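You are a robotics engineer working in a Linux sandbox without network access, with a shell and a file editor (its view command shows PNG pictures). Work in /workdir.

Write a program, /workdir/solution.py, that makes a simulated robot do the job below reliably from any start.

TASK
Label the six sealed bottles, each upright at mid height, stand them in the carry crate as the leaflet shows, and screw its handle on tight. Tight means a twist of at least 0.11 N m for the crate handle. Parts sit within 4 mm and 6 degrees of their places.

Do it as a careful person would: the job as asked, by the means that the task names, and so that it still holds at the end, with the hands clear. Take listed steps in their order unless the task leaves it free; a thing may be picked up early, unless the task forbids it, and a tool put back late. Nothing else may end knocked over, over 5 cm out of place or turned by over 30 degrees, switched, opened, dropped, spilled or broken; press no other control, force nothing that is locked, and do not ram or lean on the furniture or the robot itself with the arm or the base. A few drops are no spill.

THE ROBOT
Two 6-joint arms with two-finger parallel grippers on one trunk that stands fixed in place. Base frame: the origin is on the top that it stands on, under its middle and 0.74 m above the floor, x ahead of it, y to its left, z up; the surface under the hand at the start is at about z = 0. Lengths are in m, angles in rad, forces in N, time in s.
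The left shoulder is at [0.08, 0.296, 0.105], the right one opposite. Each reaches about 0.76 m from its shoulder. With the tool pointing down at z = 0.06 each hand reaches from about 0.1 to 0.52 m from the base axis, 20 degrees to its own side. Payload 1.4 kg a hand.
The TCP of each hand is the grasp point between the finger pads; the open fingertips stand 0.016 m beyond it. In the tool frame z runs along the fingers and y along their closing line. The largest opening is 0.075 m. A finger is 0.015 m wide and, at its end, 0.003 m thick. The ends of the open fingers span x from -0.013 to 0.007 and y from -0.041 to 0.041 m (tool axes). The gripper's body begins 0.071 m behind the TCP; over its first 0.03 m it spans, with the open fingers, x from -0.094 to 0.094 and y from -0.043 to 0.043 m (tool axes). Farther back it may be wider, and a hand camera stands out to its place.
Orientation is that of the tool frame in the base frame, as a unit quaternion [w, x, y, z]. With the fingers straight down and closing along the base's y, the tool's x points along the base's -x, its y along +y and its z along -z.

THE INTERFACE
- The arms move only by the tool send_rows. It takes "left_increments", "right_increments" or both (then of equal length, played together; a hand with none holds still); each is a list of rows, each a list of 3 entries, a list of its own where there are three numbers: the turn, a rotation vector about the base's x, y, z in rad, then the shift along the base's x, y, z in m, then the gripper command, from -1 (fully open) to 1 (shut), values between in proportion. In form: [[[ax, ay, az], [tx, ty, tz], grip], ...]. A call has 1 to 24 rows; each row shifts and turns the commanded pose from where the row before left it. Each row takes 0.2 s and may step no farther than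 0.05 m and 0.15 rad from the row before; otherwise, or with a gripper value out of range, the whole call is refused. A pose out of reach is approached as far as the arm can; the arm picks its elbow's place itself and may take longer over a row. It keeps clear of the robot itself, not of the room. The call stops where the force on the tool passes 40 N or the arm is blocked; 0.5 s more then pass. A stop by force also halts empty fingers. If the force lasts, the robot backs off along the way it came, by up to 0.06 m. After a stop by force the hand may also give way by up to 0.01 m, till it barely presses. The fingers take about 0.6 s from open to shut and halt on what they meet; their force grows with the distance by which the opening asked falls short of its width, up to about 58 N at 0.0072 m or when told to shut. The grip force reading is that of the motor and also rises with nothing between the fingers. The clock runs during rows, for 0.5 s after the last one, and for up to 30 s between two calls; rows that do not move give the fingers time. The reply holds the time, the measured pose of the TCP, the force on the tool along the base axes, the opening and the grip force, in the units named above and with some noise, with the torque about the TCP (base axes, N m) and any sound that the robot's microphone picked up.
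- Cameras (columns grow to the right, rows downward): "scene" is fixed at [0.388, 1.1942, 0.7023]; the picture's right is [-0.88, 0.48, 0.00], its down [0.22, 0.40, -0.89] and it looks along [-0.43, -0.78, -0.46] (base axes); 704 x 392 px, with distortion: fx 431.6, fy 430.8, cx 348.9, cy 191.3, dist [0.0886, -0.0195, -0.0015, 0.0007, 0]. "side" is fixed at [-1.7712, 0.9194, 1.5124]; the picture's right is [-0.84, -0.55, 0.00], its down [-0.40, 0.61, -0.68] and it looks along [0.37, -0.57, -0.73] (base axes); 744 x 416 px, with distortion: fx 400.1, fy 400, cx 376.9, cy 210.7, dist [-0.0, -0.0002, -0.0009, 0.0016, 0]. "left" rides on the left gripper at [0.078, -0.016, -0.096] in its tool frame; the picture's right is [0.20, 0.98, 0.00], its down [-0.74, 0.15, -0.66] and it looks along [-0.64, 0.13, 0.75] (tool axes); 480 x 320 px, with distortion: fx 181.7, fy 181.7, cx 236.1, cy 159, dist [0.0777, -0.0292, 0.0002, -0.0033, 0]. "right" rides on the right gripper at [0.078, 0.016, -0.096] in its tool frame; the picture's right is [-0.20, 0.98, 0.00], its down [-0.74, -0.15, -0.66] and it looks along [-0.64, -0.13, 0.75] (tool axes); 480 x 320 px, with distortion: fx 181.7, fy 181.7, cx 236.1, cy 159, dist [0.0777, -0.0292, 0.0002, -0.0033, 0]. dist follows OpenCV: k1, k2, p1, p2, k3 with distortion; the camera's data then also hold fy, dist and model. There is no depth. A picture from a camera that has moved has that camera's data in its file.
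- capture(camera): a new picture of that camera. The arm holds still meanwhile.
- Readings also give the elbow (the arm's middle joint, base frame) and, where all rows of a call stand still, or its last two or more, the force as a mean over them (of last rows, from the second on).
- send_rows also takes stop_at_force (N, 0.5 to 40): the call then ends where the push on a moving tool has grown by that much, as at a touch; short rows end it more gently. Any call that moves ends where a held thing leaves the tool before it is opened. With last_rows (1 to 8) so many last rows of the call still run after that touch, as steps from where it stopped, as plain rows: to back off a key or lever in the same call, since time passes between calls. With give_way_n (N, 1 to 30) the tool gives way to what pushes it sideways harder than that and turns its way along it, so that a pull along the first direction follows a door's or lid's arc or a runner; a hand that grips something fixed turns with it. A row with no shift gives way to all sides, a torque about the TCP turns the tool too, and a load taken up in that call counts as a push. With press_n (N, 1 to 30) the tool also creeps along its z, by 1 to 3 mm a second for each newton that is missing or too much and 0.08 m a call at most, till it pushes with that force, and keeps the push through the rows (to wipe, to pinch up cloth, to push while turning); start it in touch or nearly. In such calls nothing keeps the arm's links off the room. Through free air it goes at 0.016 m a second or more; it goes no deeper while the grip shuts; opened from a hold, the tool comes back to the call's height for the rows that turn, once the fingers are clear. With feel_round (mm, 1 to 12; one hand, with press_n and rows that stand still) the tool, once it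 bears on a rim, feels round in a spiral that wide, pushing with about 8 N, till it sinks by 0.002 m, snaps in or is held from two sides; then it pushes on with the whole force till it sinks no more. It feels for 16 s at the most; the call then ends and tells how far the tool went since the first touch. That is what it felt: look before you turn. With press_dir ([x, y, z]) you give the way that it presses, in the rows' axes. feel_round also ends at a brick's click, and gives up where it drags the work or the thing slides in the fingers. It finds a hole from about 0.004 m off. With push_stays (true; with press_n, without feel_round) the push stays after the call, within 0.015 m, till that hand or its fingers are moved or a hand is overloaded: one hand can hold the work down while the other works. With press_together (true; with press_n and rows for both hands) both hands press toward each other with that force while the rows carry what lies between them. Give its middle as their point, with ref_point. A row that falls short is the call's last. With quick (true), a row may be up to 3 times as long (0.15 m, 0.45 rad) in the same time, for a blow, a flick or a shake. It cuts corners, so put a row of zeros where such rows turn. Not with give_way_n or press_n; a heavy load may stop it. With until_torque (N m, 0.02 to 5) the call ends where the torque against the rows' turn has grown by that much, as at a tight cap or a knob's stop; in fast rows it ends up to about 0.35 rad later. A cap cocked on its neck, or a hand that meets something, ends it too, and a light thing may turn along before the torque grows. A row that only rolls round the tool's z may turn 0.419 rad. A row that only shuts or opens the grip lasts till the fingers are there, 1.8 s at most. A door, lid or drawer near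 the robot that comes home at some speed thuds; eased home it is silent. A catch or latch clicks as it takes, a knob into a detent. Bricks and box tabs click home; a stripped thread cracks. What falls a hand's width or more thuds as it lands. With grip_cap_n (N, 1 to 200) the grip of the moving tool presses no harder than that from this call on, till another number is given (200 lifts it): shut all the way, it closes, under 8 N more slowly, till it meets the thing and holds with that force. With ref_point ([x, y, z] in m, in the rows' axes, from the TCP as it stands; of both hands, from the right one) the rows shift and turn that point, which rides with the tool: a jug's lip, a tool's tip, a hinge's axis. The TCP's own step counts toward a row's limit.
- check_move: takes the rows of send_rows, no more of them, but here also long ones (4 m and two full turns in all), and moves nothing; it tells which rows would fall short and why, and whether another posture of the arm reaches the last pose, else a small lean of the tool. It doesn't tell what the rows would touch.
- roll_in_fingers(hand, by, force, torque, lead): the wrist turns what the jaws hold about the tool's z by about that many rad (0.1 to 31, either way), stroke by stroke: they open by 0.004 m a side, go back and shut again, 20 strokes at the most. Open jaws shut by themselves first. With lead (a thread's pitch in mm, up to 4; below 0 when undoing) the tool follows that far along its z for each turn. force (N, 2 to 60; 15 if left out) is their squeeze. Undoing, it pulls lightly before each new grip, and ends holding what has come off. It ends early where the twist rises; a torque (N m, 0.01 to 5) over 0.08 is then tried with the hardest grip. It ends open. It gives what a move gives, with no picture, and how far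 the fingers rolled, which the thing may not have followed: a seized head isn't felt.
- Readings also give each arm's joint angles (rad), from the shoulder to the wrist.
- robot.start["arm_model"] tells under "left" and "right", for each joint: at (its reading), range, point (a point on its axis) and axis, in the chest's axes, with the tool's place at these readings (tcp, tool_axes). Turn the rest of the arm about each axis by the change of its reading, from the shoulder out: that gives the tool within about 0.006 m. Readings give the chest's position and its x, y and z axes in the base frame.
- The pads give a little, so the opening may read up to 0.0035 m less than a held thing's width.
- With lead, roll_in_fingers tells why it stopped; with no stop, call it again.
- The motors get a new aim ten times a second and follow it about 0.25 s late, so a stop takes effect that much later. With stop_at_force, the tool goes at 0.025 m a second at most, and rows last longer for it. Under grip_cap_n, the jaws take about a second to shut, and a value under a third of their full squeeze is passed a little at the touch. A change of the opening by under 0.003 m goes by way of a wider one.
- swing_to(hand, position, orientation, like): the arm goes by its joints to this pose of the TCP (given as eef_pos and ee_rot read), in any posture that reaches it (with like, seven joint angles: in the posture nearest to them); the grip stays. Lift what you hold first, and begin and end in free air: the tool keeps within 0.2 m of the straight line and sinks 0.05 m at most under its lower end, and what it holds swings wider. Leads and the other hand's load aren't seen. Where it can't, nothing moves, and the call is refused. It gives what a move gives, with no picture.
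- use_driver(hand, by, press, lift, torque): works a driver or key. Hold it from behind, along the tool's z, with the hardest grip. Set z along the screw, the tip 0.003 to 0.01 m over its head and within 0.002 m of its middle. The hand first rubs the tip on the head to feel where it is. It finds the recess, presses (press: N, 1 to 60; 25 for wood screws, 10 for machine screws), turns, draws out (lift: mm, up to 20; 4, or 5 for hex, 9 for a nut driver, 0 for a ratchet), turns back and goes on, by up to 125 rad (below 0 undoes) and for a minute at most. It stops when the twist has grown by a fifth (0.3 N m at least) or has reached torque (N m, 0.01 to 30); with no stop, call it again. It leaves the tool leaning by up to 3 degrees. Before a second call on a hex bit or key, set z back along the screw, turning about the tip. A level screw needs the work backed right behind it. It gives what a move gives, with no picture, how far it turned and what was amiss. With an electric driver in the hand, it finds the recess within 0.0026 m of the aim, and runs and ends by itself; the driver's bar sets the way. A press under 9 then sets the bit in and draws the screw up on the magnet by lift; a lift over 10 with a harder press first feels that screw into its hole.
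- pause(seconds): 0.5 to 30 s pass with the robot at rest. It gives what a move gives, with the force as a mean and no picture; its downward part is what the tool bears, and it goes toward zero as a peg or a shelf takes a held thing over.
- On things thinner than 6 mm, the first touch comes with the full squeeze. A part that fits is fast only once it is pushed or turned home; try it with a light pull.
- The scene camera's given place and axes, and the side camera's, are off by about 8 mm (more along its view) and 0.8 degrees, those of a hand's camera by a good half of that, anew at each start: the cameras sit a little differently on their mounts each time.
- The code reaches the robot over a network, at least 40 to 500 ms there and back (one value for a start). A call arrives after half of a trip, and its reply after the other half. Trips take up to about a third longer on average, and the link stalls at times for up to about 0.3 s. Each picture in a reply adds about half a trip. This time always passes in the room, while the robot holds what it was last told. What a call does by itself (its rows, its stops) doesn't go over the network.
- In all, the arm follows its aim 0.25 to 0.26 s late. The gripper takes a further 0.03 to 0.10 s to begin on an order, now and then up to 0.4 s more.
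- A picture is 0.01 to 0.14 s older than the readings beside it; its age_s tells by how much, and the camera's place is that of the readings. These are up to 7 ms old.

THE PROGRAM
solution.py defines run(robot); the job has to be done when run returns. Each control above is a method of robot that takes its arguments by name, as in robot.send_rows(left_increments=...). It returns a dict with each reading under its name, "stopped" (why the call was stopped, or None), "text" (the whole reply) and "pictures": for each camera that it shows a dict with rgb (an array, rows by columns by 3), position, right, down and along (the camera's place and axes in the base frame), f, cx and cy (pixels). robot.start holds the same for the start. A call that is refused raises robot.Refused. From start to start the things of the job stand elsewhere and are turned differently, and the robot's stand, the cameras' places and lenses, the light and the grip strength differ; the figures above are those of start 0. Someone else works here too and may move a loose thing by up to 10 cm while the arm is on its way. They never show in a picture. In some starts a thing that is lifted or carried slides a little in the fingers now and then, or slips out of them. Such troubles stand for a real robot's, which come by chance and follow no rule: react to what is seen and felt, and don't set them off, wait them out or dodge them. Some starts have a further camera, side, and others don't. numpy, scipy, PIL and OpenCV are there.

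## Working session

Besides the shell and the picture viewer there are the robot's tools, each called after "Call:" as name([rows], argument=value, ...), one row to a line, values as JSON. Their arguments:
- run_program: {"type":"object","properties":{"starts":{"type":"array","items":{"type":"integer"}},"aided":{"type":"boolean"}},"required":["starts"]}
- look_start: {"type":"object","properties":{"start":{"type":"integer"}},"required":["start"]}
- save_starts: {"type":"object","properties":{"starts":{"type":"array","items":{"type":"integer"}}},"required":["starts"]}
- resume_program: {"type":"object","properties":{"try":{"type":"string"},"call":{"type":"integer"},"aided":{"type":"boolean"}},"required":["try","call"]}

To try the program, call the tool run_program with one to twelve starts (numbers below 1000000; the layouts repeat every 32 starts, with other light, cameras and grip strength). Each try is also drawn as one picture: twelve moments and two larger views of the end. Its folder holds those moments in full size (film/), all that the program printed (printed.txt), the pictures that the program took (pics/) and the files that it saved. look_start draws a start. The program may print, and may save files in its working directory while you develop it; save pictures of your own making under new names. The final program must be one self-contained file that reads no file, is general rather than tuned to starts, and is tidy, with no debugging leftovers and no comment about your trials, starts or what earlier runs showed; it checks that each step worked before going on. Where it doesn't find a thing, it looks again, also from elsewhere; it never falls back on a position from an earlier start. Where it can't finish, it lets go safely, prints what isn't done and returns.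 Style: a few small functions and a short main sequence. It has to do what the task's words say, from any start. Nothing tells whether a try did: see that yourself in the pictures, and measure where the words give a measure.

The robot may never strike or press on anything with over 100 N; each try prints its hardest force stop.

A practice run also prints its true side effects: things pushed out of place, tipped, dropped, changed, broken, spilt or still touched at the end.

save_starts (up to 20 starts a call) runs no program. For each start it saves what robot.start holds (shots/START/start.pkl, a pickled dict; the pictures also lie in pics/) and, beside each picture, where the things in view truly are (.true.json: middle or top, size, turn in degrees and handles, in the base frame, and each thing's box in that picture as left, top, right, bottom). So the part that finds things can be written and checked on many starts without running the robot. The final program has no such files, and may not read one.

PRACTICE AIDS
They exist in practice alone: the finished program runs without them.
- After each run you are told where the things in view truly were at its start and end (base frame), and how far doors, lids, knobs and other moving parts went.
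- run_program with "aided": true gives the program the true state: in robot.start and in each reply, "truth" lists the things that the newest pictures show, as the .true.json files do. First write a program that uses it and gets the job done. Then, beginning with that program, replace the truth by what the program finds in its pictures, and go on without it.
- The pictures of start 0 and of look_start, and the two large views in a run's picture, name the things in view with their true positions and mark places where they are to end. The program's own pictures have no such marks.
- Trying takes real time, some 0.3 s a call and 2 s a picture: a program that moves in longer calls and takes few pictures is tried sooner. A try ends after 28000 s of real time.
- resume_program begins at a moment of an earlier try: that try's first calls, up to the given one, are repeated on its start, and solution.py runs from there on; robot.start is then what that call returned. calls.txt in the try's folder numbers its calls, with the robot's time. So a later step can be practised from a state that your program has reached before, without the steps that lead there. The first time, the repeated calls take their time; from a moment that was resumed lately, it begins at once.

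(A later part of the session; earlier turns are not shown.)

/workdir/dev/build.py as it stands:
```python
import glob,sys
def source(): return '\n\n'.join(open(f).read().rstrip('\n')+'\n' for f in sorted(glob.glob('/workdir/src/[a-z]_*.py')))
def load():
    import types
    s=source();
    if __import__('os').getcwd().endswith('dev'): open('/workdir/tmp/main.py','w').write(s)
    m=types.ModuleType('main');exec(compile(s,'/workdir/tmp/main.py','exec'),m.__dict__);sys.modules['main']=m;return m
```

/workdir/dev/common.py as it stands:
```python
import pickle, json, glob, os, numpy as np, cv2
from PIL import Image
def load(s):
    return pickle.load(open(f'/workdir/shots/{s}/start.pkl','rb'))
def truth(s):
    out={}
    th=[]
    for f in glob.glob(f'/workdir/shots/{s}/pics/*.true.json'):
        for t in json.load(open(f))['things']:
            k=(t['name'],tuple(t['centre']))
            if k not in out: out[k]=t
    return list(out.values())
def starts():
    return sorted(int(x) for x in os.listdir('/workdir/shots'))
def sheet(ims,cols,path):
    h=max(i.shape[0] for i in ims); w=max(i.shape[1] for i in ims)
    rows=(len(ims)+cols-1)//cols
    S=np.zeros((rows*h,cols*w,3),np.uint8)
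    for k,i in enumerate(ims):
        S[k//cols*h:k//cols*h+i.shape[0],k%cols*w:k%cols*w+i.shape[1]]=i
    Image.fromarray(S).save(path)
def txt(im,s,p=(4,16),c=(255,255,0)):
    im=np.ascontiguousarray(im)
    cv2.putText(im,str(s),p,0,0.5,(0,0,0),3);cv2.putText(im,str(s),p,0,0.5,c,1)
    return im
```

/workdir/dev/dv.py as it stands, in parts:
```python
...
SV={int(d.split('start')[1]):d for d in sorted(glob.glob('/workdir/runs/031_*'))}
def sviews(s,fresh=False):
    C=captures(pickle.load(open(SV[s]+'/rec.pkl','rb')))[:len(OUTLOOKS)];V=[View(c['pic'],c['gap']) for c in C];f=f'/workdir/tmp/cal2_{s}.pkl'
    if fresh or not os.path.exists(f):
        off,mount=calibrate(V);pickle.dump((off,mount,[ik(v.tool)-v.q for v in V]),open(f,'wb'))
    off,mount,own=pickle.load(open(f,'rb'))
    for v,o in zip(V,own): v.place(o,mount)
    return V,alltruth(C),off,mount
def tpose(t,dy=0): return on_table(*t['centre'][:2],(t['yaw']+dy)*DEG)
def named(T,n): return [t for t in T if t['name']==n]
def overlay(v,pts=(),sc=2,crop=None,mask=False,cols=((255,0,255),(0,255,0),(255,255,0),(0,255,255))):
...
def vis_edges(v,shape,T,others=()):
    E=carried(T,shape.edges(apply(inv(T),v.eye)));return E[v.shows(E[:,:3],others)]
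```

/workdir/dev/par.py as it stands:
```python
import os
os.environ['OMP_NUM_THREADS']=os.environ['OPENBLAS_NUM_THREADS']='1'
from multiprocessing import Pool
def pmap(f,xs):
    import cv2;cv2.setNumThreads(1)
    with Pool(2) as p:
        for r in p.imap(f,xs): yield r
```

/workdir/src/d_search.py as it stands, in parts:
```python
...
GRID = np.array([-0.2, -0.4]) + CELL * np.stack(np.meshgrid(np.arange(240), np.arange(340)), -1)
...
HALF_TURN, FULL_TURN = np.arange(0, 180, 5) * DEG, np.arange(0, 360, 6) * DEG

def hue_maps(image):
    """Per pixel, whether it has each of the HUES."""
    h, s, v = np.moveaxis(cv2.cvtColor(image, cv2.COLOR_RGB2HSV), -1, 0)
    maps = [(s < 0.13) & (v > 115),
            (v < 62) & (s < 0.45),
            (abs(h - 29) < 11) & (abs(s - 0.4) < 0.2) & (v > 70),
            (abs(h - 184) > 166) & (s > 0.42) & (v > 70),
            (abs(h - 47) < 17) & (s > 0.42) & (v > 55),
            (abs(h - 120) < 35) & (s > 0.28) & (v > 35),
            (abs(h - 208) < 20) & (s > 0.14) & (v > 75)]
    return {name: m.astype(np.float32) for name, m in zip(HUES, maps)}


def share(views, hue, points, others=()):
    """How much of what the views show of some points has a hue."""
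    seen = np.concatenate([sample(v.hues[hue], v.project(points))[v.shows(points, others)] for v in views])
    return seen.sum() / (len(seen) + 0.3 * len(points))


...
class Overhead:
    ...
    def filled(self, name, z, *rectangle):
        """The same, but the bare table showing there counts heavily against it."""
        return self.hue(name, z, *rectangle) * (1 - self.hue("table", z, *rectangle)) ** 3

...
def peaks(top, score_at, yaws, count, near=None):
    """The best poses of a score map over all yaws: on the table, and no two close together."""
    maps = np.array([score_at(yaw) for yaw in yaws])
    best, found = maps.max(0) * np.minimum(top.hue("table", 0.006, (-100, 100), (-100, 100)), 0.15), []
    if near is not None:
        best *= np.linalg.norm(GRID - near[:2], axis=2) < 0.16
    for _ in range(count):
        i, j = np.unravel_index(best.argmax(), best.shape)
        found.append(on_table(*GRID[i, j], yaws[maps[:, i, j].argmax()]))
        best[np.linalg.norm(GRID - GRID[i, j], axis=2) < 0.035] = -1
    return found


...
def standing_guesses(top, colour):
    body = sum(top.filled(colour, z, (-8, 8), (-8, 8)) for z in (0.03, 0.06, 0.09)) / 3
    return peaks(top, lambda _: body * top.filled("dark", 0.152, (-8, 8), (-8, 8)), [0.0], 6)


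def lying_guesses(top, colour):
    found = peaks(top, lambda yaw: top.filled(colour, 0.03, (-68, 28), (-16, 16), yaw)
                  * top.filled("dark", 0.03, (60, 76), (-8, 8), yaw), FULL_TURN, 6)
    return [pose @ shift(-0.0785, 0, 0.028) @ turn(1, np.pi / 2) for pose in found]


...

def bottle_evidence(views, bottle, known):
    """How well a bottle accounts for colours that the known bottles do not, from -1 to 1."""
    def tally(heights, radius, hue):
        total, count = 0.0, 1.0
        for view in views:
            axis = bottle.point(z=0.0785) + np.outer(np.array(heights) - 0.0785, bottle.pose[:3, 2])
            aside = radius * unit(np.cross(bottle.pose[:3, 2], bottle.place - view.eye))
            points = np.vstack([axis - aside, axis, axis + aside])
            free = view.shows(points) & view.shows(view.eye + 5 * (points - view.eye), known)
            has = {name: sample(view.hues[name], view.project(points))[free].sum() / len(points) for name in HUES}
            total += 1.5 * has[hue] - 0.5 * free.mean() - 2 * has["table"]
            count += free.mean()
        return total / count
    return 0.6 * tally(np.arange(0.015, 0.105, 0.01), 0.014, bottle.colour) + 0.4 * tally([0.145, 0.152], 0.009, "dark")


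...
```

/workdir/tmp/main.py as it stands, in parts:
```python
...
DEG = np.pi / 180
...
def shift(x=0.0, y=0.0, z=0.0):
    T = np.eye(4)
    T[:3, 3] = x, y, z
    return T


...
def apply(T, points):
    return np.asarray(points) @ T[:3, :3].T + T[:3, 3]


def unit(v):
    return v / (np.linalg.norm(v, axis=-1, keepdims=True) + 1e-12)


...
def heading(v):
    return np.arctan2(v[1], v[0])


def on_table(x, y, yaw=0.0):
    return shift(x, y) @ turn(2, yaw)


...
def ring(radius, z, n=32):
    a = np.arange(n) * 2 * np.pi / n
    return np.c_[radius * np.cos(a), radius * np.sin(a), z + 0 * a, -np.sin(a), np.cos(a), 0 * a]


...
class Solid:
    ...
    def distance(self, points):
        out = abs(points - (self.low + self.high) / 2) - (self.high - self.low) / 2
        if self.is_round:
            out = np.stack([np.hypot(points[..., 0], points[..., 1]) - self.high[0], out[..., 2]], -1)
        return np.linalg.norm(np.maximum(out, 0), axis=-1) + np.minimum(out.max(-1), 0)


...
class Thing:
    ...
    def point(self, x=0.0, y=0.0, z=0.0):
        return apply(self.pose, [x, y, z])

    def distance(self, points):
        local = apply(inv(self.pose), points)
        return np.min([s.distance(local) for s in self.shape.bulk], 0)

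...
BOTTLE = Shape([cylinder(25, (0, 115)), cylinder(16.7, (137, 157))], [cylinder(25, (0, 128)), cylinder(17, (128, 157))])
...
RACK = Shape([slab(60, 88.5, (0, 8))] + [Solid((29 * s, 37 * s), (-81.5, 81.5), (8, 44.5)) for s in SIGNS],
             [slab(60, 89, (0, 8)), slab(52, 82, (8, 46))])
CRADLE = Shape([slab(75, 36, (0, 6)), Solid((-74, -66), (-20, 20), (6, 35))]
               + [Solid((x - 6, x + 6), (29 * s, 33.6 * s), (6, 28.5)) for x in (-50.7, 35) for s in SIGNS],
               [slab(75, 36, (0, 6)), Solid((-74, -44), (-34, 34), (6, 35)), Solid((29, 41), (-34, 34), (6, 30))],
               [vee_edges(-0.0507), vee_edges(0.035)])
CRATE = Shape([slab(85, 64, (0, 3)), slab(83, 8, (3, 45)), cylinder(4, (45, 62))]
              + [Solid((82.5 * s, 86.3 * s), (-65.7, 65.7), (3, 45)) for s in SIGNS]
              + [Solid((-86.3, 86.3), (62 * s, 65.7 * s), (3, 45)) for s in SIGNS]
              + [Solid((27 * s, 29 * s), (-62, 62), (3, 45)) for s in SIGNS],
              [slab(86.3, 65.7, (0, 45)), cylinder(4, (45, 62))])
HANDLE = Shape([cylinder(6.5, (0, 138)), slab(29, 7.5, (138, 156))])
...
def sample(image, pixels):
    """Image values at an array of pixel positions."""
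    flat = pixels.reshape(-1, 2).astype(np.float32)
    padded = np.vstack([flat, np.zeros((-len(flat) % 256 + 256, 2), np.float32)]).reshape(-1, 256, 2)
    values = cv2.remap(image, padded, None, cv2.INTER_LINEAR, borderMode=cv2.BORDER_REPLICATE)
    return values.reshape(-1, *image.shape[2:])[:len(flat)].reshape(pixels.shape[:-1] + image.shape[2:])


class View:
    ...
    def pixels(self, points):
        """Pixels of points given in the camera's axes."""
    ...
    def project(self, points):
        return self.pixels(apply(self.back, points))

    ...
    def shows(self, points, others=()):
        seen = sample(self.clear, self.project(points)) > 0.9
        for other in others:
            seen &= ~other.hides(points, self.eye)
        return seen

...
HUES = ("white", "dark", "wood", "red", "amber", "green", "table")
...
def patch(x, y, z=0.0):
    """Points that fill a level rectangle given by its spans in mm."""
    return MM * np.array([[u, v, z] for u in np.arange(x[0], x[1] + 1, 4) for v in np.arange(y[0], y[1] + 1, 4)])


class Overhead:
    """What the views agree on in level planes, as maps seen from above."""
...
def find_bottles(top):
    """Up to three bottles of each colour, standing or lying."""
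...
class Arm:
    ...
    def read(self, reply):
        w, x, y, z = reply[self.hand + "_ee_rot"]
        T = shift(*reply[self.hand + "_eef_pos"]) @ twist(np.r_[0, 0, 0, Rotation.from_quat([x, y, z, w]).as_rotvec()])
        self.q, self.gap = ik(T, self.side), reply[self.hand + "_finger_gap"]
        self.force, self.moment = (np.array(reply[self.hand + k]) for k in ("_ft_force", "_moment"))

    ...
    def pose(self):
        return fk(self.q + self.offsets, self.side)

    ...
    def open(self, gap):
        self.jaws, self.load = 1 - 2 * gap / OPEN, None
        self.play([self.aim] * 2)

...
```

View /workdir/tmp/v.png

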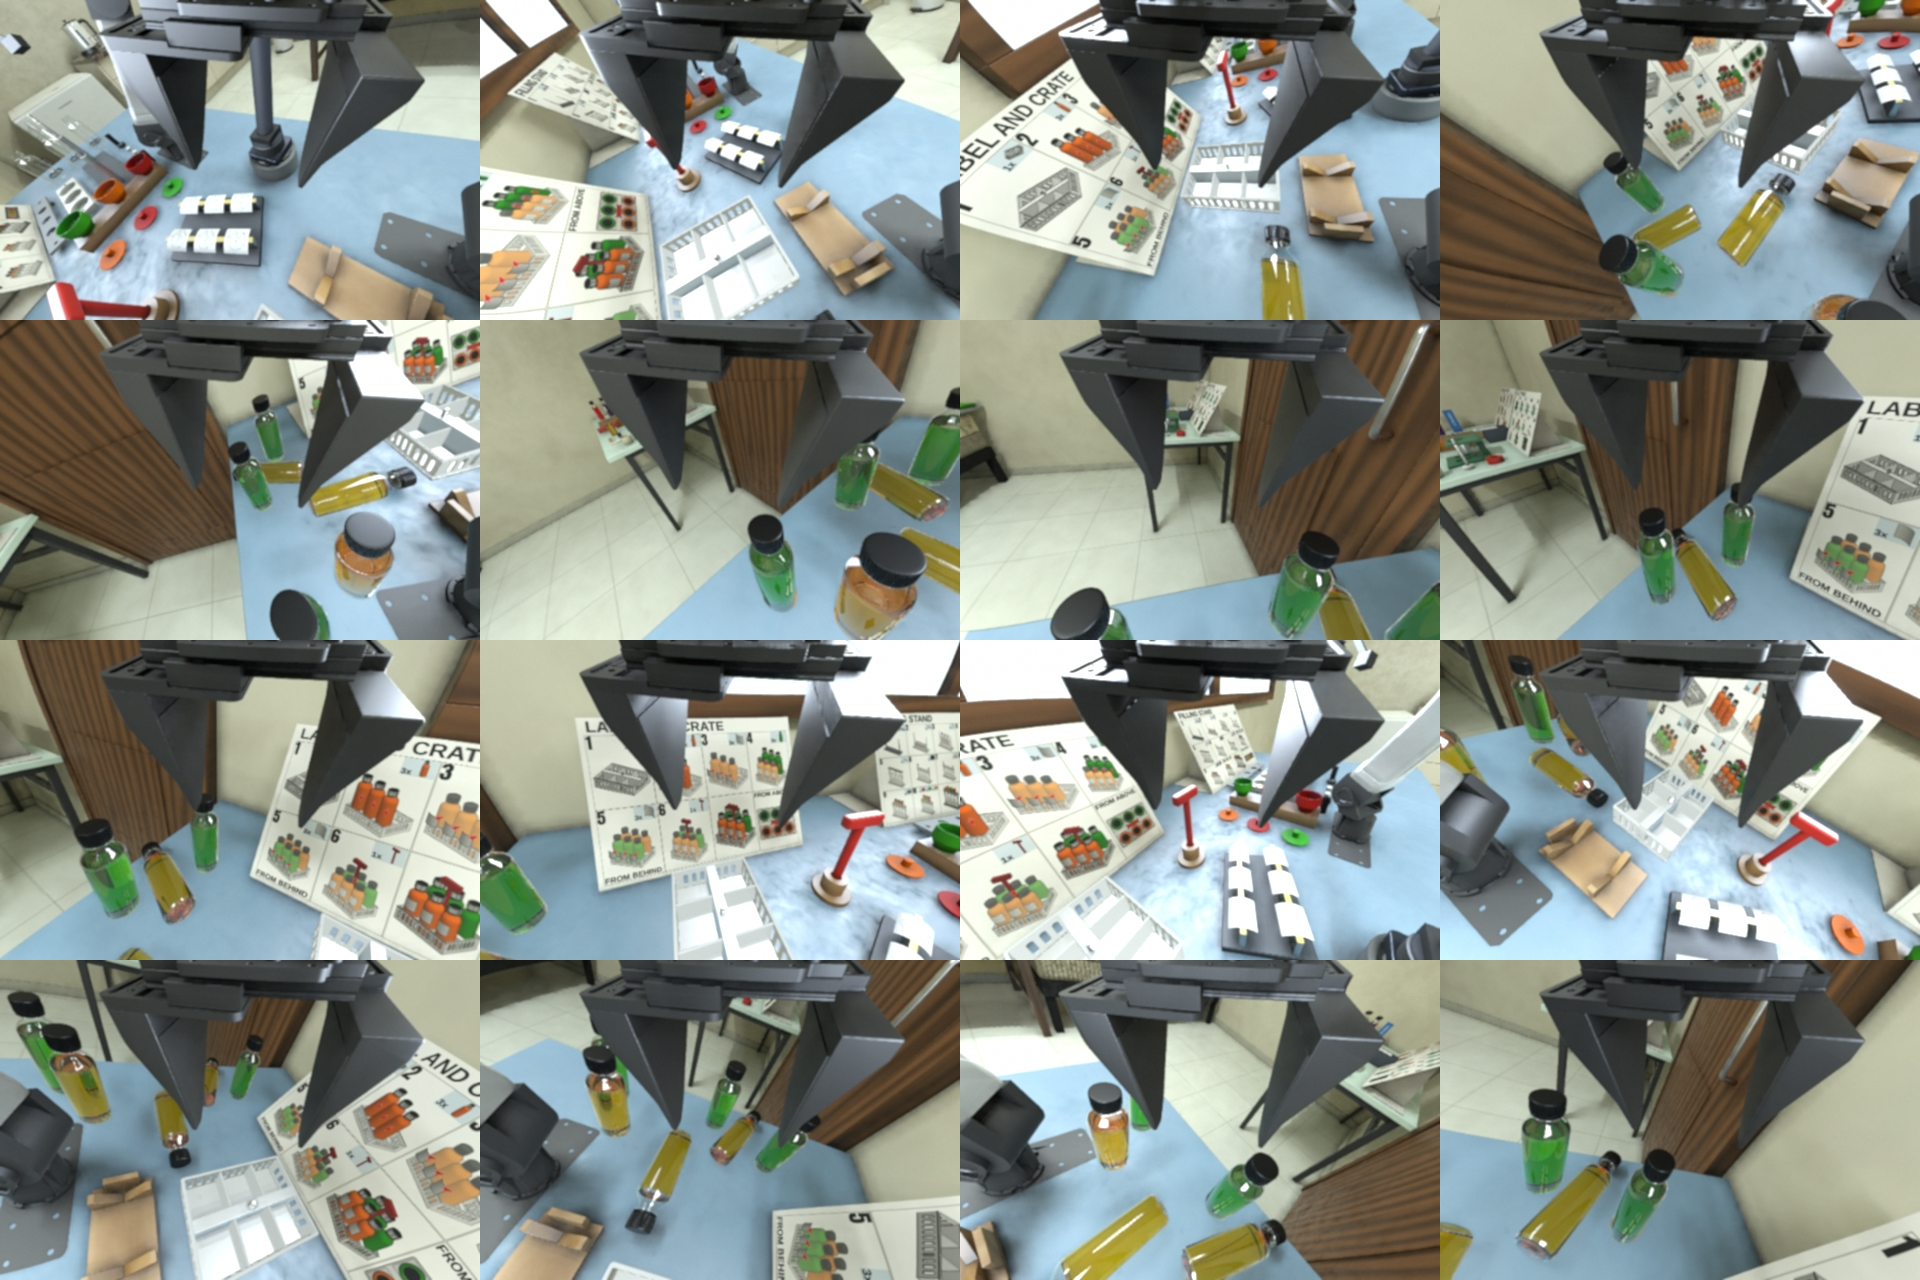

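```bash
cd /workdir/dev; cat > evaldet.py <<'EOF'
from par import *
from dv import *
import sys
def err(P,t,dy,sym):
    d=np.hypot(*(P[:2,3]-t['centre'][:2]));a=((heading(P[:3,0])/DEG-t['yaw']-dy+sym/2)%sym-sym/2);return d,a
def one(s):
    t00=time.time();V,T,off,mount=sviews(s);t0=time.time();top=Overhead(V);o=f'{s}'
    lb=named(T,'sticky label');rk=dict(centre=np.mean([t['centre'] for t in lb],0),yaw=lb[0]['yaw'])
    for nm,f,t,sym,sh in[('R',rack_guesses,[rk],180,RACK),('H',handle_guesses,named(T,'crate handle'),180,HANDLE),('K',crate_guesses,named(T,'carry crate'),180,CRATE),('C',cradle_guesses,named(T,'bottle cradle'),360,CRADLE)]:
        G=f(top);d,a=err(G[0],t[0],0,sym);o+=' %s %.0f %.0f'%(nm,d*1000,a)+('!!' if d>.02 or abs(a)>15 else '')
    t1=time.time();B=named(T,'sealed bottle');G=find_bottles(top)
    ok=lambda b:any(np.linalg.norm(b.point(z=.0785)-t['centre'])<.02 for t in B)
    o+='|'+' '.join('%.0f%s%s'%(b.score*100,'+' if ok(b) else '-','L' if b.pose[2,2]<.5 else '') for b in G[2:8])
    return o+' %.0f+%.0f+%.0fs'%(t0-t00,t1-t0,time.time()-t1)
for l in pmap(one,[int(a) for a in sys.argv[1:]] or list(SV)): print(l)
EOF
time python evaldet.py
```

```text
0 R 15 -2 H 19 -6 K 9 -3 C 7 0|49+ 45-L 27+ 17+ -5+ -22-L 9+10+23s
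34 R 2 -3 H 8 -2 K 1 -2 C 3 0|74+ 67+ 58+ 54+ 7- -6- 10+10+20s
36 R 8 -2 H 11 0 K 2 -2 C 5 0|77+ 69+ 69+ 61+ -6- -10- 9+10+21s
37 R 8 0 H 17 -1 K 6 2 C 1 0|67+ 64+ 33+ 15-L 14+ -4-L 8+10+23s
40 R 2 2 H 12 13 K 2 -1 C 4 0|69+ 68+L 28+ -2-L -3+ -12-L 10+9+21s
42 R 8 0 H 11 -4 K 5 -2 C 5 0|71+ 67+ 78+ 62+ 22-L 0-L 8+9+23s
46 R 3 1 H 7 -6 K 4 0 C 1 0|74+ 78+ 65+ 58- 19+ -5-L 10+9+15s
51 R 5 -2 H 8 11 K 4 -2 C 3 0|55+ 54+ 51+L 30+ 8-L -7-L 9+9+16s
55 R 14 0 H 14 8 K 8 1 C 9 0|53+ 55+ 42+ 33+ 10- -8-L 6+7+15s
62 R 5 0 H 9 2 K 3 1 C 7 0|77+L 45+ 29+ 27+ -9-L -16-L 7+7+13s
63 R 235 63!! H 17 6 K 9 0 C 13 0|82+L 58+L 45-L 33+ 38+ 3- 0+7+14s
72 R 2 2 H 9 8 K 4 -1 C 3 0|72+L 69+ 41+ 25+ 17-L 14-L 7+9+16s
real	3m36.423s
user	6m51.187s
sys	0m1.757s
```

```bash
cd /workdir/dev; cat t2.py; cat > t2.py <<'EOF'
from dv import *
import sys
s=int(sys.argv[1]);V,T,off,mount=sviews(s)
col=dict(white=(255,255,255),dark=(60,0,90),wood=(150,100,60),red=(255,0,0),amber=(255,200,0),green=(0,200,0),table=(60,120,255))
ims=[]
B=[Thing(BOTTLE,on_table(*t['centre'][:2])) for t in named(T,'sealed bottle') if t['centre'][2]>.05]
for k in [int(a) for a in sys.argv[2].split(',')]:
    v=V[k];im=np.full(v.rgb.shape,110,np.uint8)
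    for n in HUES: im[v.hues[n]>.5]=col[n]
    im[v.clear<.5]=0
    ims+=[overlay(v,[vis_edges(v,BOTTLE,b.pose) for b in B],sc=1,cols=[(255,0,255)]),im[::-1,::-1]]
sheet(ims,4,'/workdir/tmp/v.png')
EOF
python t2.py 0 0,1,2,3,8,9,11,12
```

```text
from dv import *
import sys
s=int(sys.argv[1]);V,T,off,mount=sviews(s);ims=[]
pal=dict(white=(255,255,255),dark=(0,0,0),wood=(150,100,50),red=(255,0,0),amber=(255,200,0),green=(0,220,0),table=(80,130,255))
for k in [int(a) for a in sys.argv[2].split(',')]:
    v=V[k];ims.append(txt(overlay(v,[],.85),k));im=np.full_like(v.rgb,128)
    for n,c in pal.items(): im[v.hues[n]>0]=c
    im[v.clear<.5]=(90,0,90);ims.append(cv2.resize(im[::-1,::-1],None,fx=.85,fy=.85,interpolation=3))
sheet(ims,4,'../tmp/v.png');print([t['centre'] for t in named(T,'sealed bottle')])
```

View /workdir/tmp/v.png

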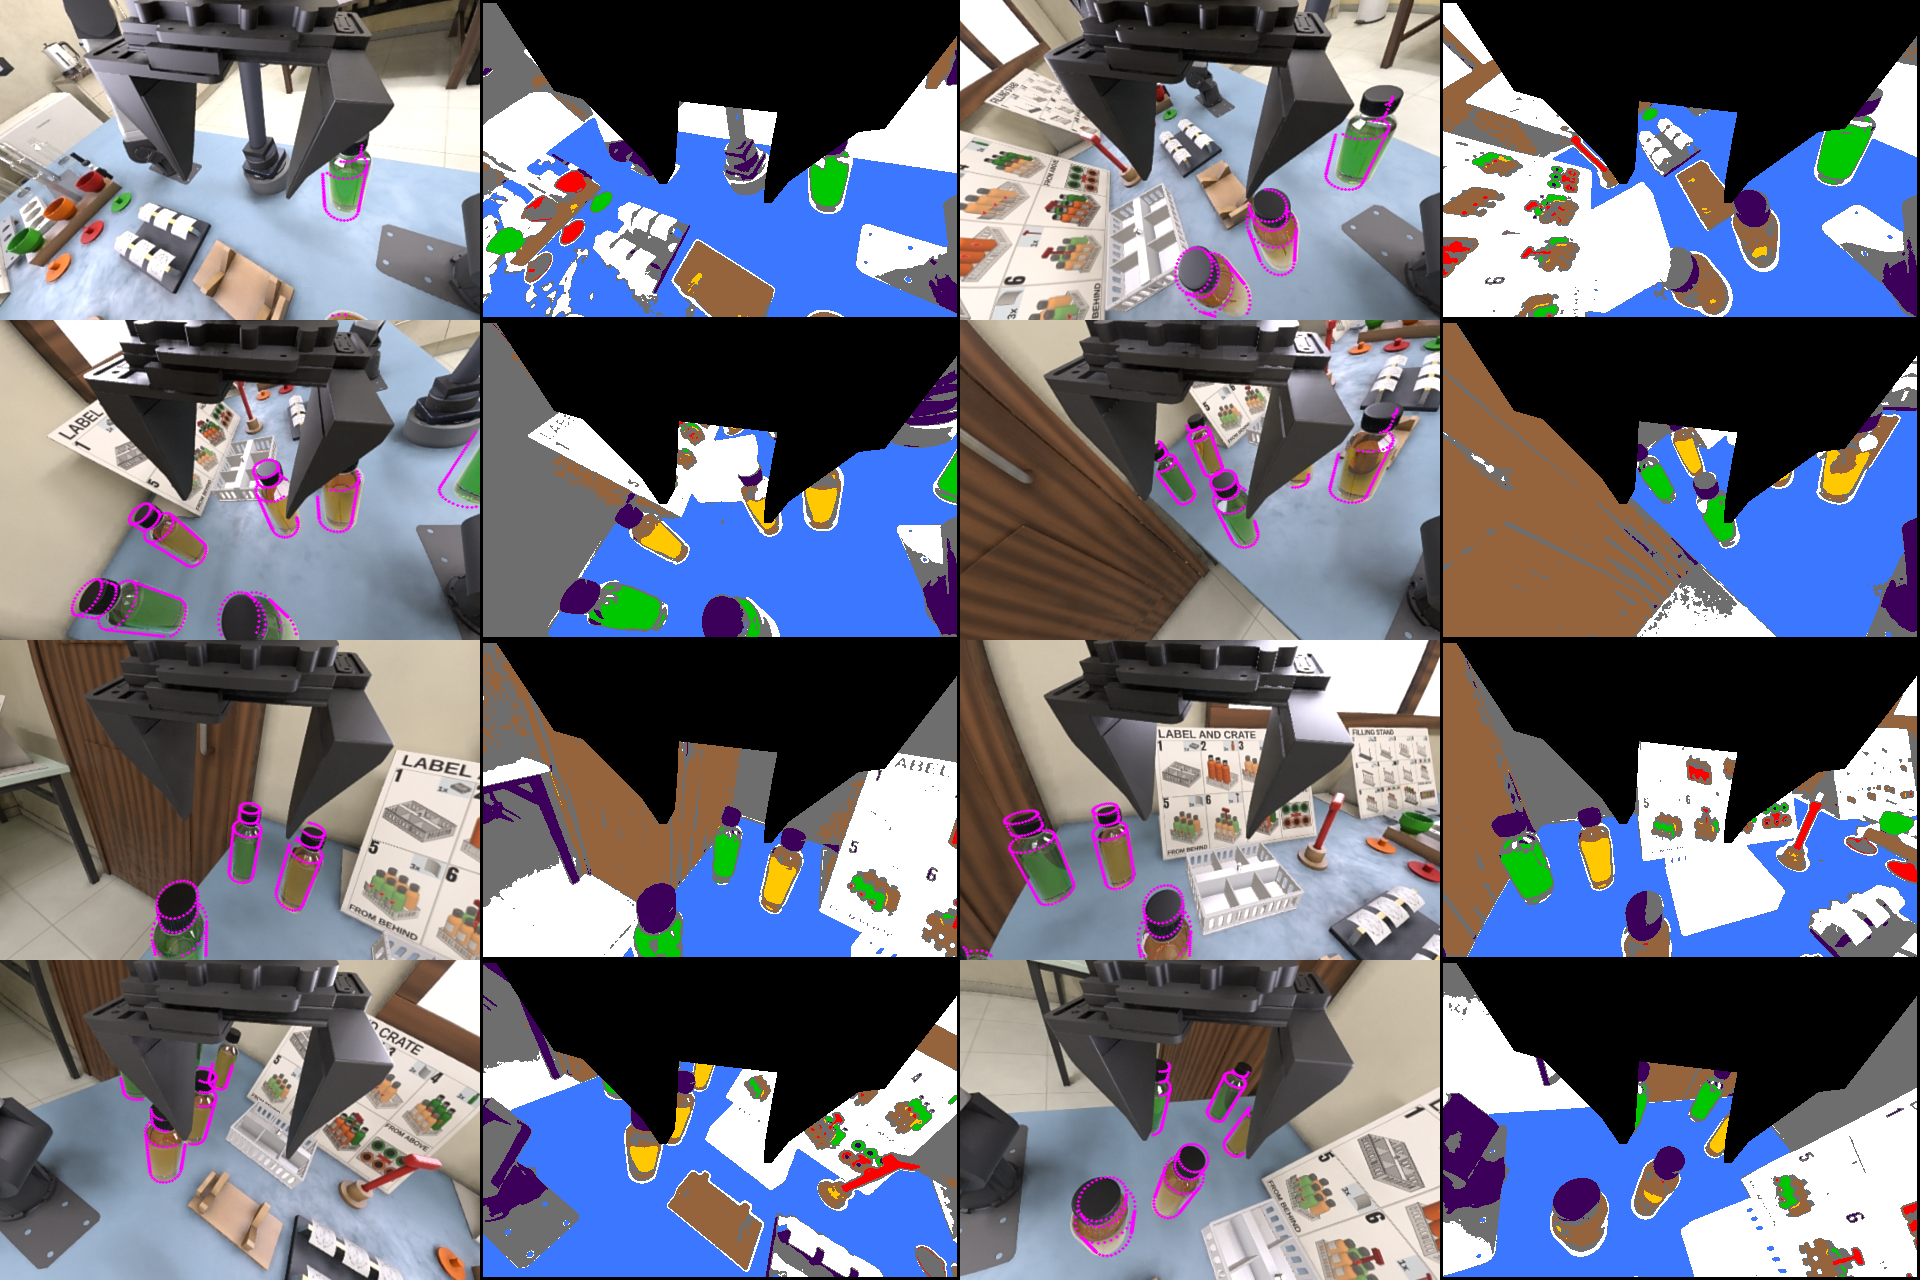

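```bash
cd /workdir/dev; cat > t5.py <<'EOF'
from dv import *
for s in SV:
    V,T,off,mount=sviews(s)
    g=np.mean([v.smooth[v.clear<.5][::7].mean(0) for v in V],0)
    grip=np.median(np.vstack([v.smooth[200:300,100:380][cv2.erode(1-v.clear,np.ones((25,25)))[200:300,100:380]>.5][::9] for v in V]),0)
    K=tpose(named(T,'carry crate')[0]);C=tpose(named(T,'bottle cradle')[0])
    def px(P,others=()): return np.vstack([sample(v.smooth,v.project(P))[v.shows(P,others)] for v in V])
    k=px(apply(K,patch((-50,50),(-40,40),25)));k=k[k.max(1)<240];k=np.median(k,0)
    c=np.median(px(apply(C,patch((-30,20),(-20,20),6))),0)
    tb=np.median(np.vstack([v.smooth[(v.hues['table']>.5)&(v.clear>.5)][::50] for v in V]),0)
    f=lambda a:'%3.0f %.2f %.2f'%(a[1],a[0]/a[1],a[2]/a[1])
    print(s,'grip',f(grip),'| crate',f(k),'| cradle',f(c),'| table',f(tb))
EOF
python t5.py
```

```text
0 grip  60 1.06 0.97 | crate 173 1.03 1.01 | cradle 175 1.21 0.86 | table 159 0.89 1.12
34 grip  62 1.00 0.97 | crate 177 0.98 1.00 | cradle 154 1.18 0.78 | table 164 0.85 1.12
36 grip  40 1.04 1.00 | crate 141 1.02 1.04 | cradle 105 1.26 0.79 | table 120 0.87 1.16
37 grip  44 1.05 0.93 | crate 153 1.03 1.00 | cradle 132 1.21 0.80 | table 130 0.88 1.12
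40 grip  54 0.96 1.01 | crate 170 0.95 1.05 | cradle 152 1.12 0.88 | table 152 0.81 1.17
42 grip  48 1.03 0.93 | crate 142 1.01 0.96 | cradle 113 1.21 0.75 | table 125 0.86 1.08
46 grip  54 1.01 1.00 | crate 161 0.99 1.04 | cradle 131 1.17 0.81 | table 145 0.85 1.15
51 grip  52 1.03 0.97 | crate 149 1.00 1.01 | cradle 137 1.18 0.82 | table 140 0.87 1.12
55 grip  46 1.05 0.94 | crate 157 1.02 1.01 | cradle 136 1.19 0.84 | table 129 0.88 1.12
62 grip  61 1.01 0.96 | crate 192 1.00 1.01 | cradle 139 1.23 0.74 | table 159 0.86 1.12
63 grip  62 0.96 0.95 | crate 216 0.96 0.99 | cradle 169 1.12 0.80 | table 179 0.82 1.10
72 grip  46 1.02 0.98 | crate 155 0.99 1.02 | cradle 114 1.24 0.77 | table 129 0.85 1.15
```

```bash
cd /workdir; python - <<'EOF'
p='src/d_search.py';s=open(p).read()
a=s.index('def hue_maps');b=s.index('def share')
s=s[:a]+'''def hue_maps(image):
    """Per pixel, how much it has of each of the HUES."""
    h, s, v = np.moveaxis(cv2.cvtColor(image, cv2.COLOR_RGB2HSV), -1, 0)
    table = (abs(h - 208) < 20) & (s > 0.14) & (v > 75)
    maps = [(s < 0.13) & (v > 115),
            np.clip((150 - v) / 85, 0, 1) * (s < 0.35) * ~table,
            (abs(h - 29) < 11) & (abs(s - 0.4) < 0.2) & (v > 70),
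            (abs(h - 184) > 166) & (s > 0.42) & (v > 70),
            (0.6 * (abs(h - 44) < 22) * (s > 0.27) + 0.4 * (abs(h - 48) < 15) * (s > 0.42)) * (v > 55),
            (abs(h - 120) < 35) * np.clip((s - 0.12) / 0.16, 0, 1) * (v > 35),
            table]
    return {name: m.astype(np.float32) for name, m in zip(HUES, maps)}


'''+s[b:]
a=s.index('def bottle_evidence')
s=s[:a]+'''def unhidden(view, things):
    """Mask of the pixels that show neither the gripper nor one of the bottles."""
    mask = view.clear.copy()
    for bottle in things:
        for rings in ([ring(0.026, 0), ring(0.026, 0.12), ring(0.016, 0.135)], [ring(0.018, 0.135), ring(0.018, 0.158)]):
            points = apply(view.back @ bottle.pose, np.vstack(rings)[:, :3])
            if points[:, 2].min() > 0.01:
                cv2.fillConvexPoly(mask, cv2.convexHull(view.pixels(points).round().astype(np.int32)), 0)
    return mask


def bottle_evidence(views, masks, colour, poses):
    """For each pose, how well a bottle there accounts for the colours in the masks, from -1 to 1."""
    heights = np.r_[0.015:0.106:0.015, 0.143, 0.152]
    is_cap = np.repeat(heights > 0.13, 3)
    axis = poses[:, None, :3, 3] + heights[:, None] * poses[:, None, :3, 2]
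    total, count = 0.0, 1.0
    for view, mask in zip(views, masks):
        aside = unit(np.cross(poses[:, None, :3, 2], axis - view.eye)) * np.where(heights > 0.13, 0.011, 0.017)[:, None]
        at = view.project(np.stack([axis - aside, axis, axis + aside], 2).reshape(len(poses), -1, 3))
        free, table = sample(mask, at), sample(view.hues["table"], at)
        has = np.where(is_cap, sample(view.hues["dark"], at), sample(view.hues[colour], at))
        parts = np.c_[~is_cap / (~is_cap).sum(), is_cap / is_cap.sum()]
        total, count = total + (free * (1.5 * has - 0.5 - 1.5 * table)) @ parts, count + free @ parts
    return (total / count).min(1) * 0.4 + (total / count) @ [0.45, 0.15]


def best_nearby(views, masks, bottle):
    """The bottle moved to where the colours speak for it most, and how much they do."""
    lying = bottle.pose[2, 2] < 0.5
    moves = (np.array(list(np.ndindex(5, 5, 3 if lying else 1))) - [2, 2, lying]) * [0.004, 0.004, 0.08]
    middle = bottle.point(z=0.0785)
    poses = np.array([shift(*middle) @ on_table(*m) @ shift(*-middle) @ bottle.pose for m in moves])
    scores = bottle_evidence(views, masks, bottle.colour, poses) - 0.1 * lying
    return scores.max(), Thing(BOTTLE, poses[scores.argmax()], bottle.colour)


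def find_bottles(top):
    """Up to three bottles of each colour, standing or lying; each explains its pixels away."""
    found, masks = [], [view.clear for view in top.views]
    options = [Thing(BOTTLE, pose, colour) for colour in ("amber", "green")
               for pose in standing_guesses(top, colour) + lying_guesses(top, colour)]
    while options:
        rated = sorted((best_nearby(top.views, masks, b) for b in options), key=lambda pair: -pair[0])
        score, best = rated[0]
        best.score, best.next = score, rated[1][0] if len(rated) > 1 else -1
        found.append(best)
        masks = [unhidden(view, found) for view in top.views]
        full = sum(b.colour == best.colour for b in found) == 3
        options = [b for score, b in rated if score > -0.4 and not (full and b.colour == best.colour)
                   and best.distance(np.array([b.point(z=z) for z in np.arange(0.02, 0.15, 0.01)])).min() > 0.01]
    return found
'''
s=s.replace('''top.filled("dark", 0.03, (60, 76), (-8, 8), yaw), FULL_TURN, 6)''','''top.filled("dark", 0.03, (60, 76), (-8, 8), yaw), FULL_TURN[::2], 4)''')
open(p,'w').write(s)
p='dev/evaldet.py';s=open(p).read()
s=s.replace('''    ok=lambda b:any(np.linalg.norm(b.point(z=.0785)-t['centre'])<.02 for t in B)
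    o+='|'+' '.join('%.0f%s%s'%(b.score*100,'+' if ok(b) else '-','L' if b.pose[2,2]<.5 else '') for b in G[2:8])''','''    ok=lambda b:min(np.linalg.norm(b.point(z=.0785)-t['centre']) for t in B)*1000
    o+='|'+' '.join('%.0f%s(%.0f)'%(b.score*100,'L' if b.pose[2,2]<.5 else '',ok(b)) for b in G)+' nx %.0f'%(G[-1].next*100)''')
open(p,'w').write(s)
EOF
cd dev; time python evaldet.py
```

```text
0 R 15 -2 H 19 -6 K 9 -3 C 7 0|76(7) 70(6) 62(4) 50(12) 45(8) 40(7) nx 16 0+8+4s
34 R 4 -3 H 8 -2 K 1 -2 C 3 0|75(4) 79(7) 77(5) 75(9) 70(5) 71(4) nx 71 0+8+4s
36 R 8 -2 H 11 0 K 2 -2 C 5 0|78(9) 74(6) 82(4) 75(2) 72(3) 67(2) nx 67 0+8+4s
37 R 8 0 H 17 -1 K 6 2 C 1 0|71(8) 70(7) 57(6) 54(7) 44(11) 41(4) nx 22 0+8+4s
40 R 2 2 H 12 13 K 2 -1 C 4 0|78(3) 76(4) 65(8) 59L(7) 46(3) 25L(190) nx 12 0+9+4s
42 R 8 0 H 11 -4 K 5 -2 C 5 0|77(2) 77(4) 78(6) 73(3) 70(5) 65(11) nx 65 0+9+5s
46 R 3 1 H 7 -6 K 4 0 C 1 0|72(4) 71(8) 70(13) 69(7) 72(8) 64(2) nx 12 0+9+4s
51 R 4 3 H 8 11 K 4 -2 C 3 0|76(2) 73(5) 66L(4) 65(2) 59(2) 41(3) nx 22 0+9+4s
55 R 14 0 H 14 8 K 8 1 C 9 0|74(6) 66(7) 63(9) 61(5) 49(9) 48(15) nx 25 0+8+4s
62 R 5 0 H 9 2 K 3 1 C 7 0|81(8) 78(5) 68L(10) 58(7) 54(6) 49(7) nx 7 0+8+4s
63 R 11 3 H 17 6 K 9 0 C 13 0|86(4) 84(2) 71L(6) 64L(7) 47(11) 48(7) nx 26 0+9+4s
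72 R 2 2 H 9 8 K 4 -1 C 3 0|78(5) 74(6) 69(7) 58L(8) 52(6) 31(3) nx 18 0+9+4s
real	1m19.085s
user	2m33.595s
sys	0m1.360s
```

```bash
cd /workdir/dev; cat > t6.py <<'EOF'
from dv import *
import sys
s=int(sys.argv[1]);V,T,off,mount=sviews(s);top=Overhead(V);G=find_bottles(top)
for b in G: print(b.colour,b.point(z=.0785),b.score)
B=[Thing(BOTTLE,on_table(*t['centre'][:2])) for t in named(T,'sealed bottle') if t['centre'][2]>.05]
for t in B:
    rest=[b for b in G if np.linalg.norm(b.point(z=.0785)-t.point(z=.0785))>.03]
    m=[unhidden(v,rest) for v in V]
    for c in('amber','green'):
        t.colour=c;print(t.place,c,'%.2f'%best_nearby(V,m,t)[0],end=' | ')
    print()
ims=[]
for k in [int(a) for a in sys.argv[2].split(',')]:
    v=V[k];ims.append(overlay(v,[np.vstack([vis_edges(v,BOTTLE,b.pose) for b in G])],sc=1))
sheet(ims,3,'/workdir/tmp/v.png')
EOF
python t6.py 40 3,7,8,13,14,15
```

```text
green [0.34 0.45 0.08] 0.7795989325489754
green [0.5  0.54 0.08] 0.7641632521707453
amber [0.44 0.41 0.08] 0.6461158458308673
green [0.05 0.54 0.03] 0.5864483428535511
amber [0.18 0.41 0.08] 0.4639460015416637
amber [0.64 0.66 0.03] 0.25412134791756547
[0.18 0.41 0.  ] amber 0.48 | [0.18 0.41 0.  ] green -0.27 | 
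[0.27 0.38 0.  ] amber 0.14 | [0.27 0.38 0.  ] green -0.28 | 
[0.44 0.41 0.  ] amber 0.64 | [0.44 0.41 0.  ] green -0.24 | 
[0.34 0.45 0.  ] amber -0.25 | [0.34 0.45 0.  ] green 0.78 | 
[0.5  0.54 0.  ] amber -0.25 | [0.5  0.54 0.  ] green 0.77 | 
```

View /workdir/tmp/v.png

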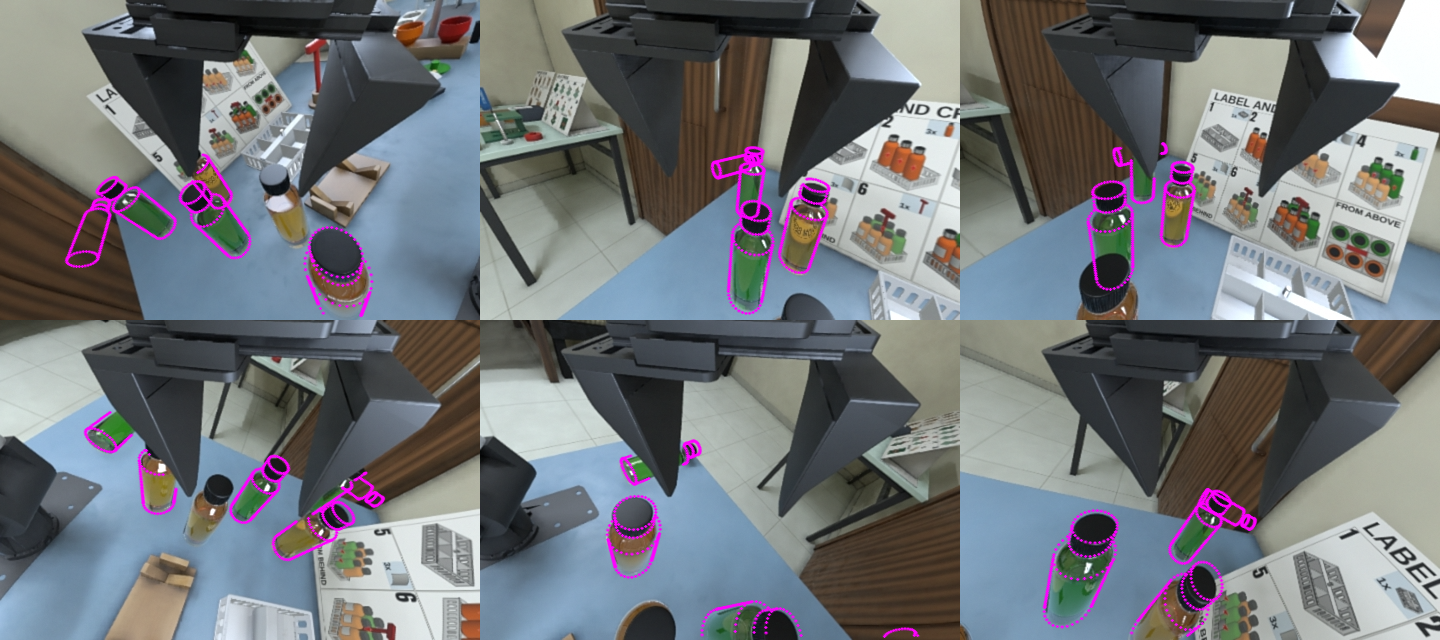

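```bash
cd /workdir/dev; cat > t7.py <<'EOF'
from dv import *
ims=[]
for s in (40,72):
  V,T,off,mount=sviews(s)
  for k in (2,3,7,8,9,15):
    v=V[k];u=v.project(np.array([.437,.408,.08]));x,y=479-u[0],319-u[1]
    x=np.clip(x,35,445);y=np.clip(y,50,270)
    ims.append(overlay(v,sc=3.5,crop=(x-35,y-50,x+35,y+50)))
sheet(ims,6,'/workdir/tmp/v.png')
EOF
python t7.py
```

```text
(no output)
```

View /workdir/tmp/v.png

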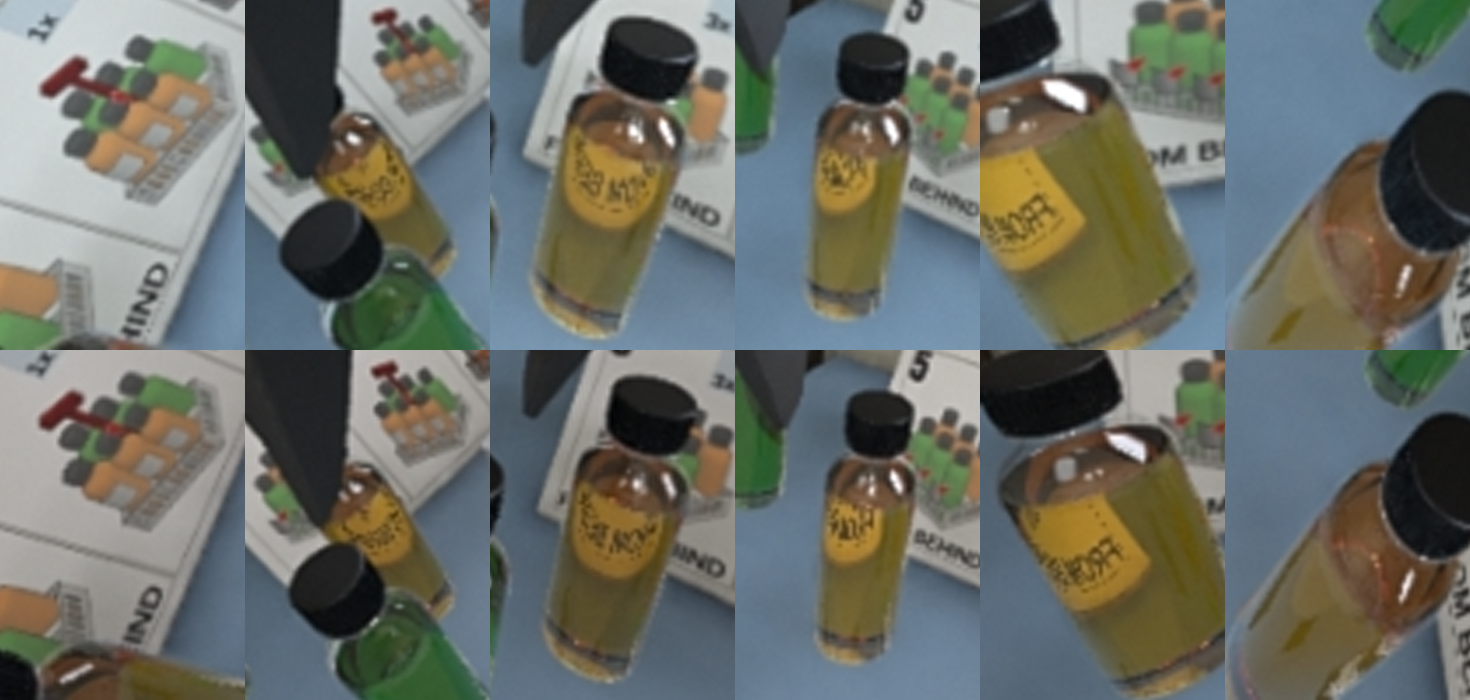

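```bash
cd /workdir; python - <<'EOF'
p='src/d_search.py';s=open(p).read()
s=s.replace("(0.6 * (abs(h - 44) < 22) * (s > 0.27) + 0.4","(0.6 * (abs(h - 46) < 22) * np.clip((s - 0.1) / 0.15, 0, 1) + 0.4")
a=s.index('        aside = unit(np.cross(poses');b=s.index('def best_nearby')
s=s[:a]+'''        aside = np.cross(poses[:, None, :3, 2], unit(axis - view.eye))
        side_on = np.where(is_cap, 1, (aside ** 2).sum(2).repeat(3, 1))
        aside = unit(aside) * np.where(heights > 0.13, 0.011, 0.017)[:, None]
        at = view.project(np.stack([axis - aside, axis, axis + aside], 2).reshape(len(poses), -1, 3))
        free, table = sample(mask, at) * side_on, sample(view.hues["table"], at)
        has = np.where(is_cap, sample(view.hues["dark"], at), sample(view.hues[colour], at))
        parts = np.c_[~is_cap / (~is_cap).sum(), is_cap / is_cap.sum()]
        total, count = total + (free * (1.5 * has - 0.5 - 1.5 * table)) @ parts, count + free @ parts
    return (total / count).min(1) * 0.3 + (total / count) @ [0.4, 0.3]


'''+s[b:]
s=s.replace("total, count = 0.0, 1.0\n    for view, mask","total, count = 0.0, 0.7\n    for view, mask")
s=s.replace("    if near is not None:\n        best *=","    best *= np.linalg.norm(GRID - BASE, axis=2) < 0.67\n    if near is not None:\n        best *=")
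s=s.replace("best.score, best.next = score, rated[1][0] if len(rated) > 1 else -1","best.score, best.next = score, max([-1]+[s for s,b in rated if np.linalg.norm(b.point(z=.08)-best.point(z=.08))>.04])")
open(p,'w').write(s)
p='dev/evaldet.py';s=open(p).read()
s=s.replace("    for nm,f,t,sym,sh in[","    for nm,f,t,sym,sh in[] if os.environ.get('B') else [")
open(p,'w').write(s)
EOF
cd dev; B=1 python evaldet.py
```

```text
0|76(7) 68(6) 54(5) 52(8) 50(8) 49(7) nx 12 0+0+8s
34|76(4) 81(7) 78(5) 78(9) 72(5) 74(5) nx 22 0+0+8s
36|76(2) 84(4) 76(2) 74(3) 70(2) 70(9) nx 29 0+0+7s
37|69(7) 69(8) 58(6) 56(7) 54(11) 41(4) nx 21 0+0+7s
40|78(3) 78(4) 70(5) 62L(7) 52(3) 33L(203) nx 18 0+0+6s
42|78(2) 76(4) 77(6) 75(3) 66(11) 66(5) nx 35 0+0+7s
46|71(4) 75(8) 73(7) 75(8) 70(13) 63(2) nx 18 0+0+7s
51|77(2) 74(3) 70L(4) 60(2) 59(2) 39(5) nx 20 0+0+7s
55|72(6) 63(6) 63(5) 61(9) 57(7) 55(9) nx 30 0+0+7s
62|77(8) 76(9) 71L(10) 65(4) 57(6) 55(7) nx 9 0+0+7s
63|85(5) 84(4) 75L(6) 67L(7) 46(11) 51(13) nx 1 0+0+7s
72|78(5) 75(6) 72(7) 61L(8) 59(6) 42(3) nx 18 0+0+7s
```

```bash
cd /workdir/dev; cat > t8.py <<'EOF'
from dv import *
s=40;V,T,off,mount=sviews(s);top=Overhead(V);G=find_bottles(top)
print(G[-1].point(z=.08),G[-1].pose[:3,2])
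print([p[:2,3].round(2).tolist() for p in standing_guesses(top,'amber')])
t=Thing(BOTTLE,on_table(.269,.375),'amber');m=[unhidden(v,G[:5]) for v in V];sc,t=best_nearby(V,m,t);print(sc,t.place)
ims=[]
for k,v in enumerate(V):
    P=np.array([t.point(z=z) for z in np.r_[0.015:0.106:0.015]]);C=np.array([t.point(z=.148)])
    f=lambda P,h:(sample(v.hues[h],v.project(P))*sample(m[k],v.project(P))).mean()
    print(k,'free %.1f amber %.1f table %.1f | cap free %.1f dark %.1f'%(sample(m[k],v.project(P)).mean(),f(P,'amber'),f(P,'table'),sample(m[k],v.project(C)).mean(),f(C,'dark')))
EOF
python t8.py
```

```text
[0.65 0.68 0.03] [ 0.77 -0.64  0.  ]
[[0.44, 0.41], [0.19, 0.41], [0.26, 0.38], [0.34, 0.65], [0.42, 0.69], [0.36, 0.69]]
0.1935154407342077 [0.27 0.38 0.  ]
0 free 0.0 amber 0.0 table 0.0 | cap free 0.0 dark 0.0
1 free 0.0 amber 0.0 table 0.0 | cap free 0.0 dark 0.0
2 free 0.0 amber 0.0 table 0.0 | cap free 0.0 dark 0.0
3 free 1.0 amber 0.7 table 0.0 | cap free 1.0 dark 0.0
4 free 0.0 amber 0.0 table 0.0 | cap free 0.0 dark 0.0
5 free 0.0 amber 0.0 table 0.0 | cap free 0.0 dark 0.0
6 free 0.0 amber 0.0 table 0.0 | cap free 0.0 dark 0.0
7 free 0.0 amber 0.0 table 0.0 | cap free 0.0 dark 0.0
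8 free 0.1 amber 0.0 table 0.0 | cap free 0.0 dark 0.0
9 free 0.0 amber 0.0 table 0.0 | cap free 0.0 dark 0.0
10 free 0.0 amber 0.0 table 0.0 | cap free 0.0 dark 0.0
11 free 0.3 amber 0.3 table 0.0 | cap free 0.0 dark 0.0
12 free 0.0 amber 0.0 table 0.0 | cap free 0.0 dark 0.0
13 free 1.0 amber 0.5 table 0.0 | cap free 1.0 dark 1.0
14 free 1.0 amber 0.0 table 0.0 | cap free 1.0 dark 1.0
15 free 0.0 amber 0.0 table 0.0 | cap free 0.0 dark 0.0
```

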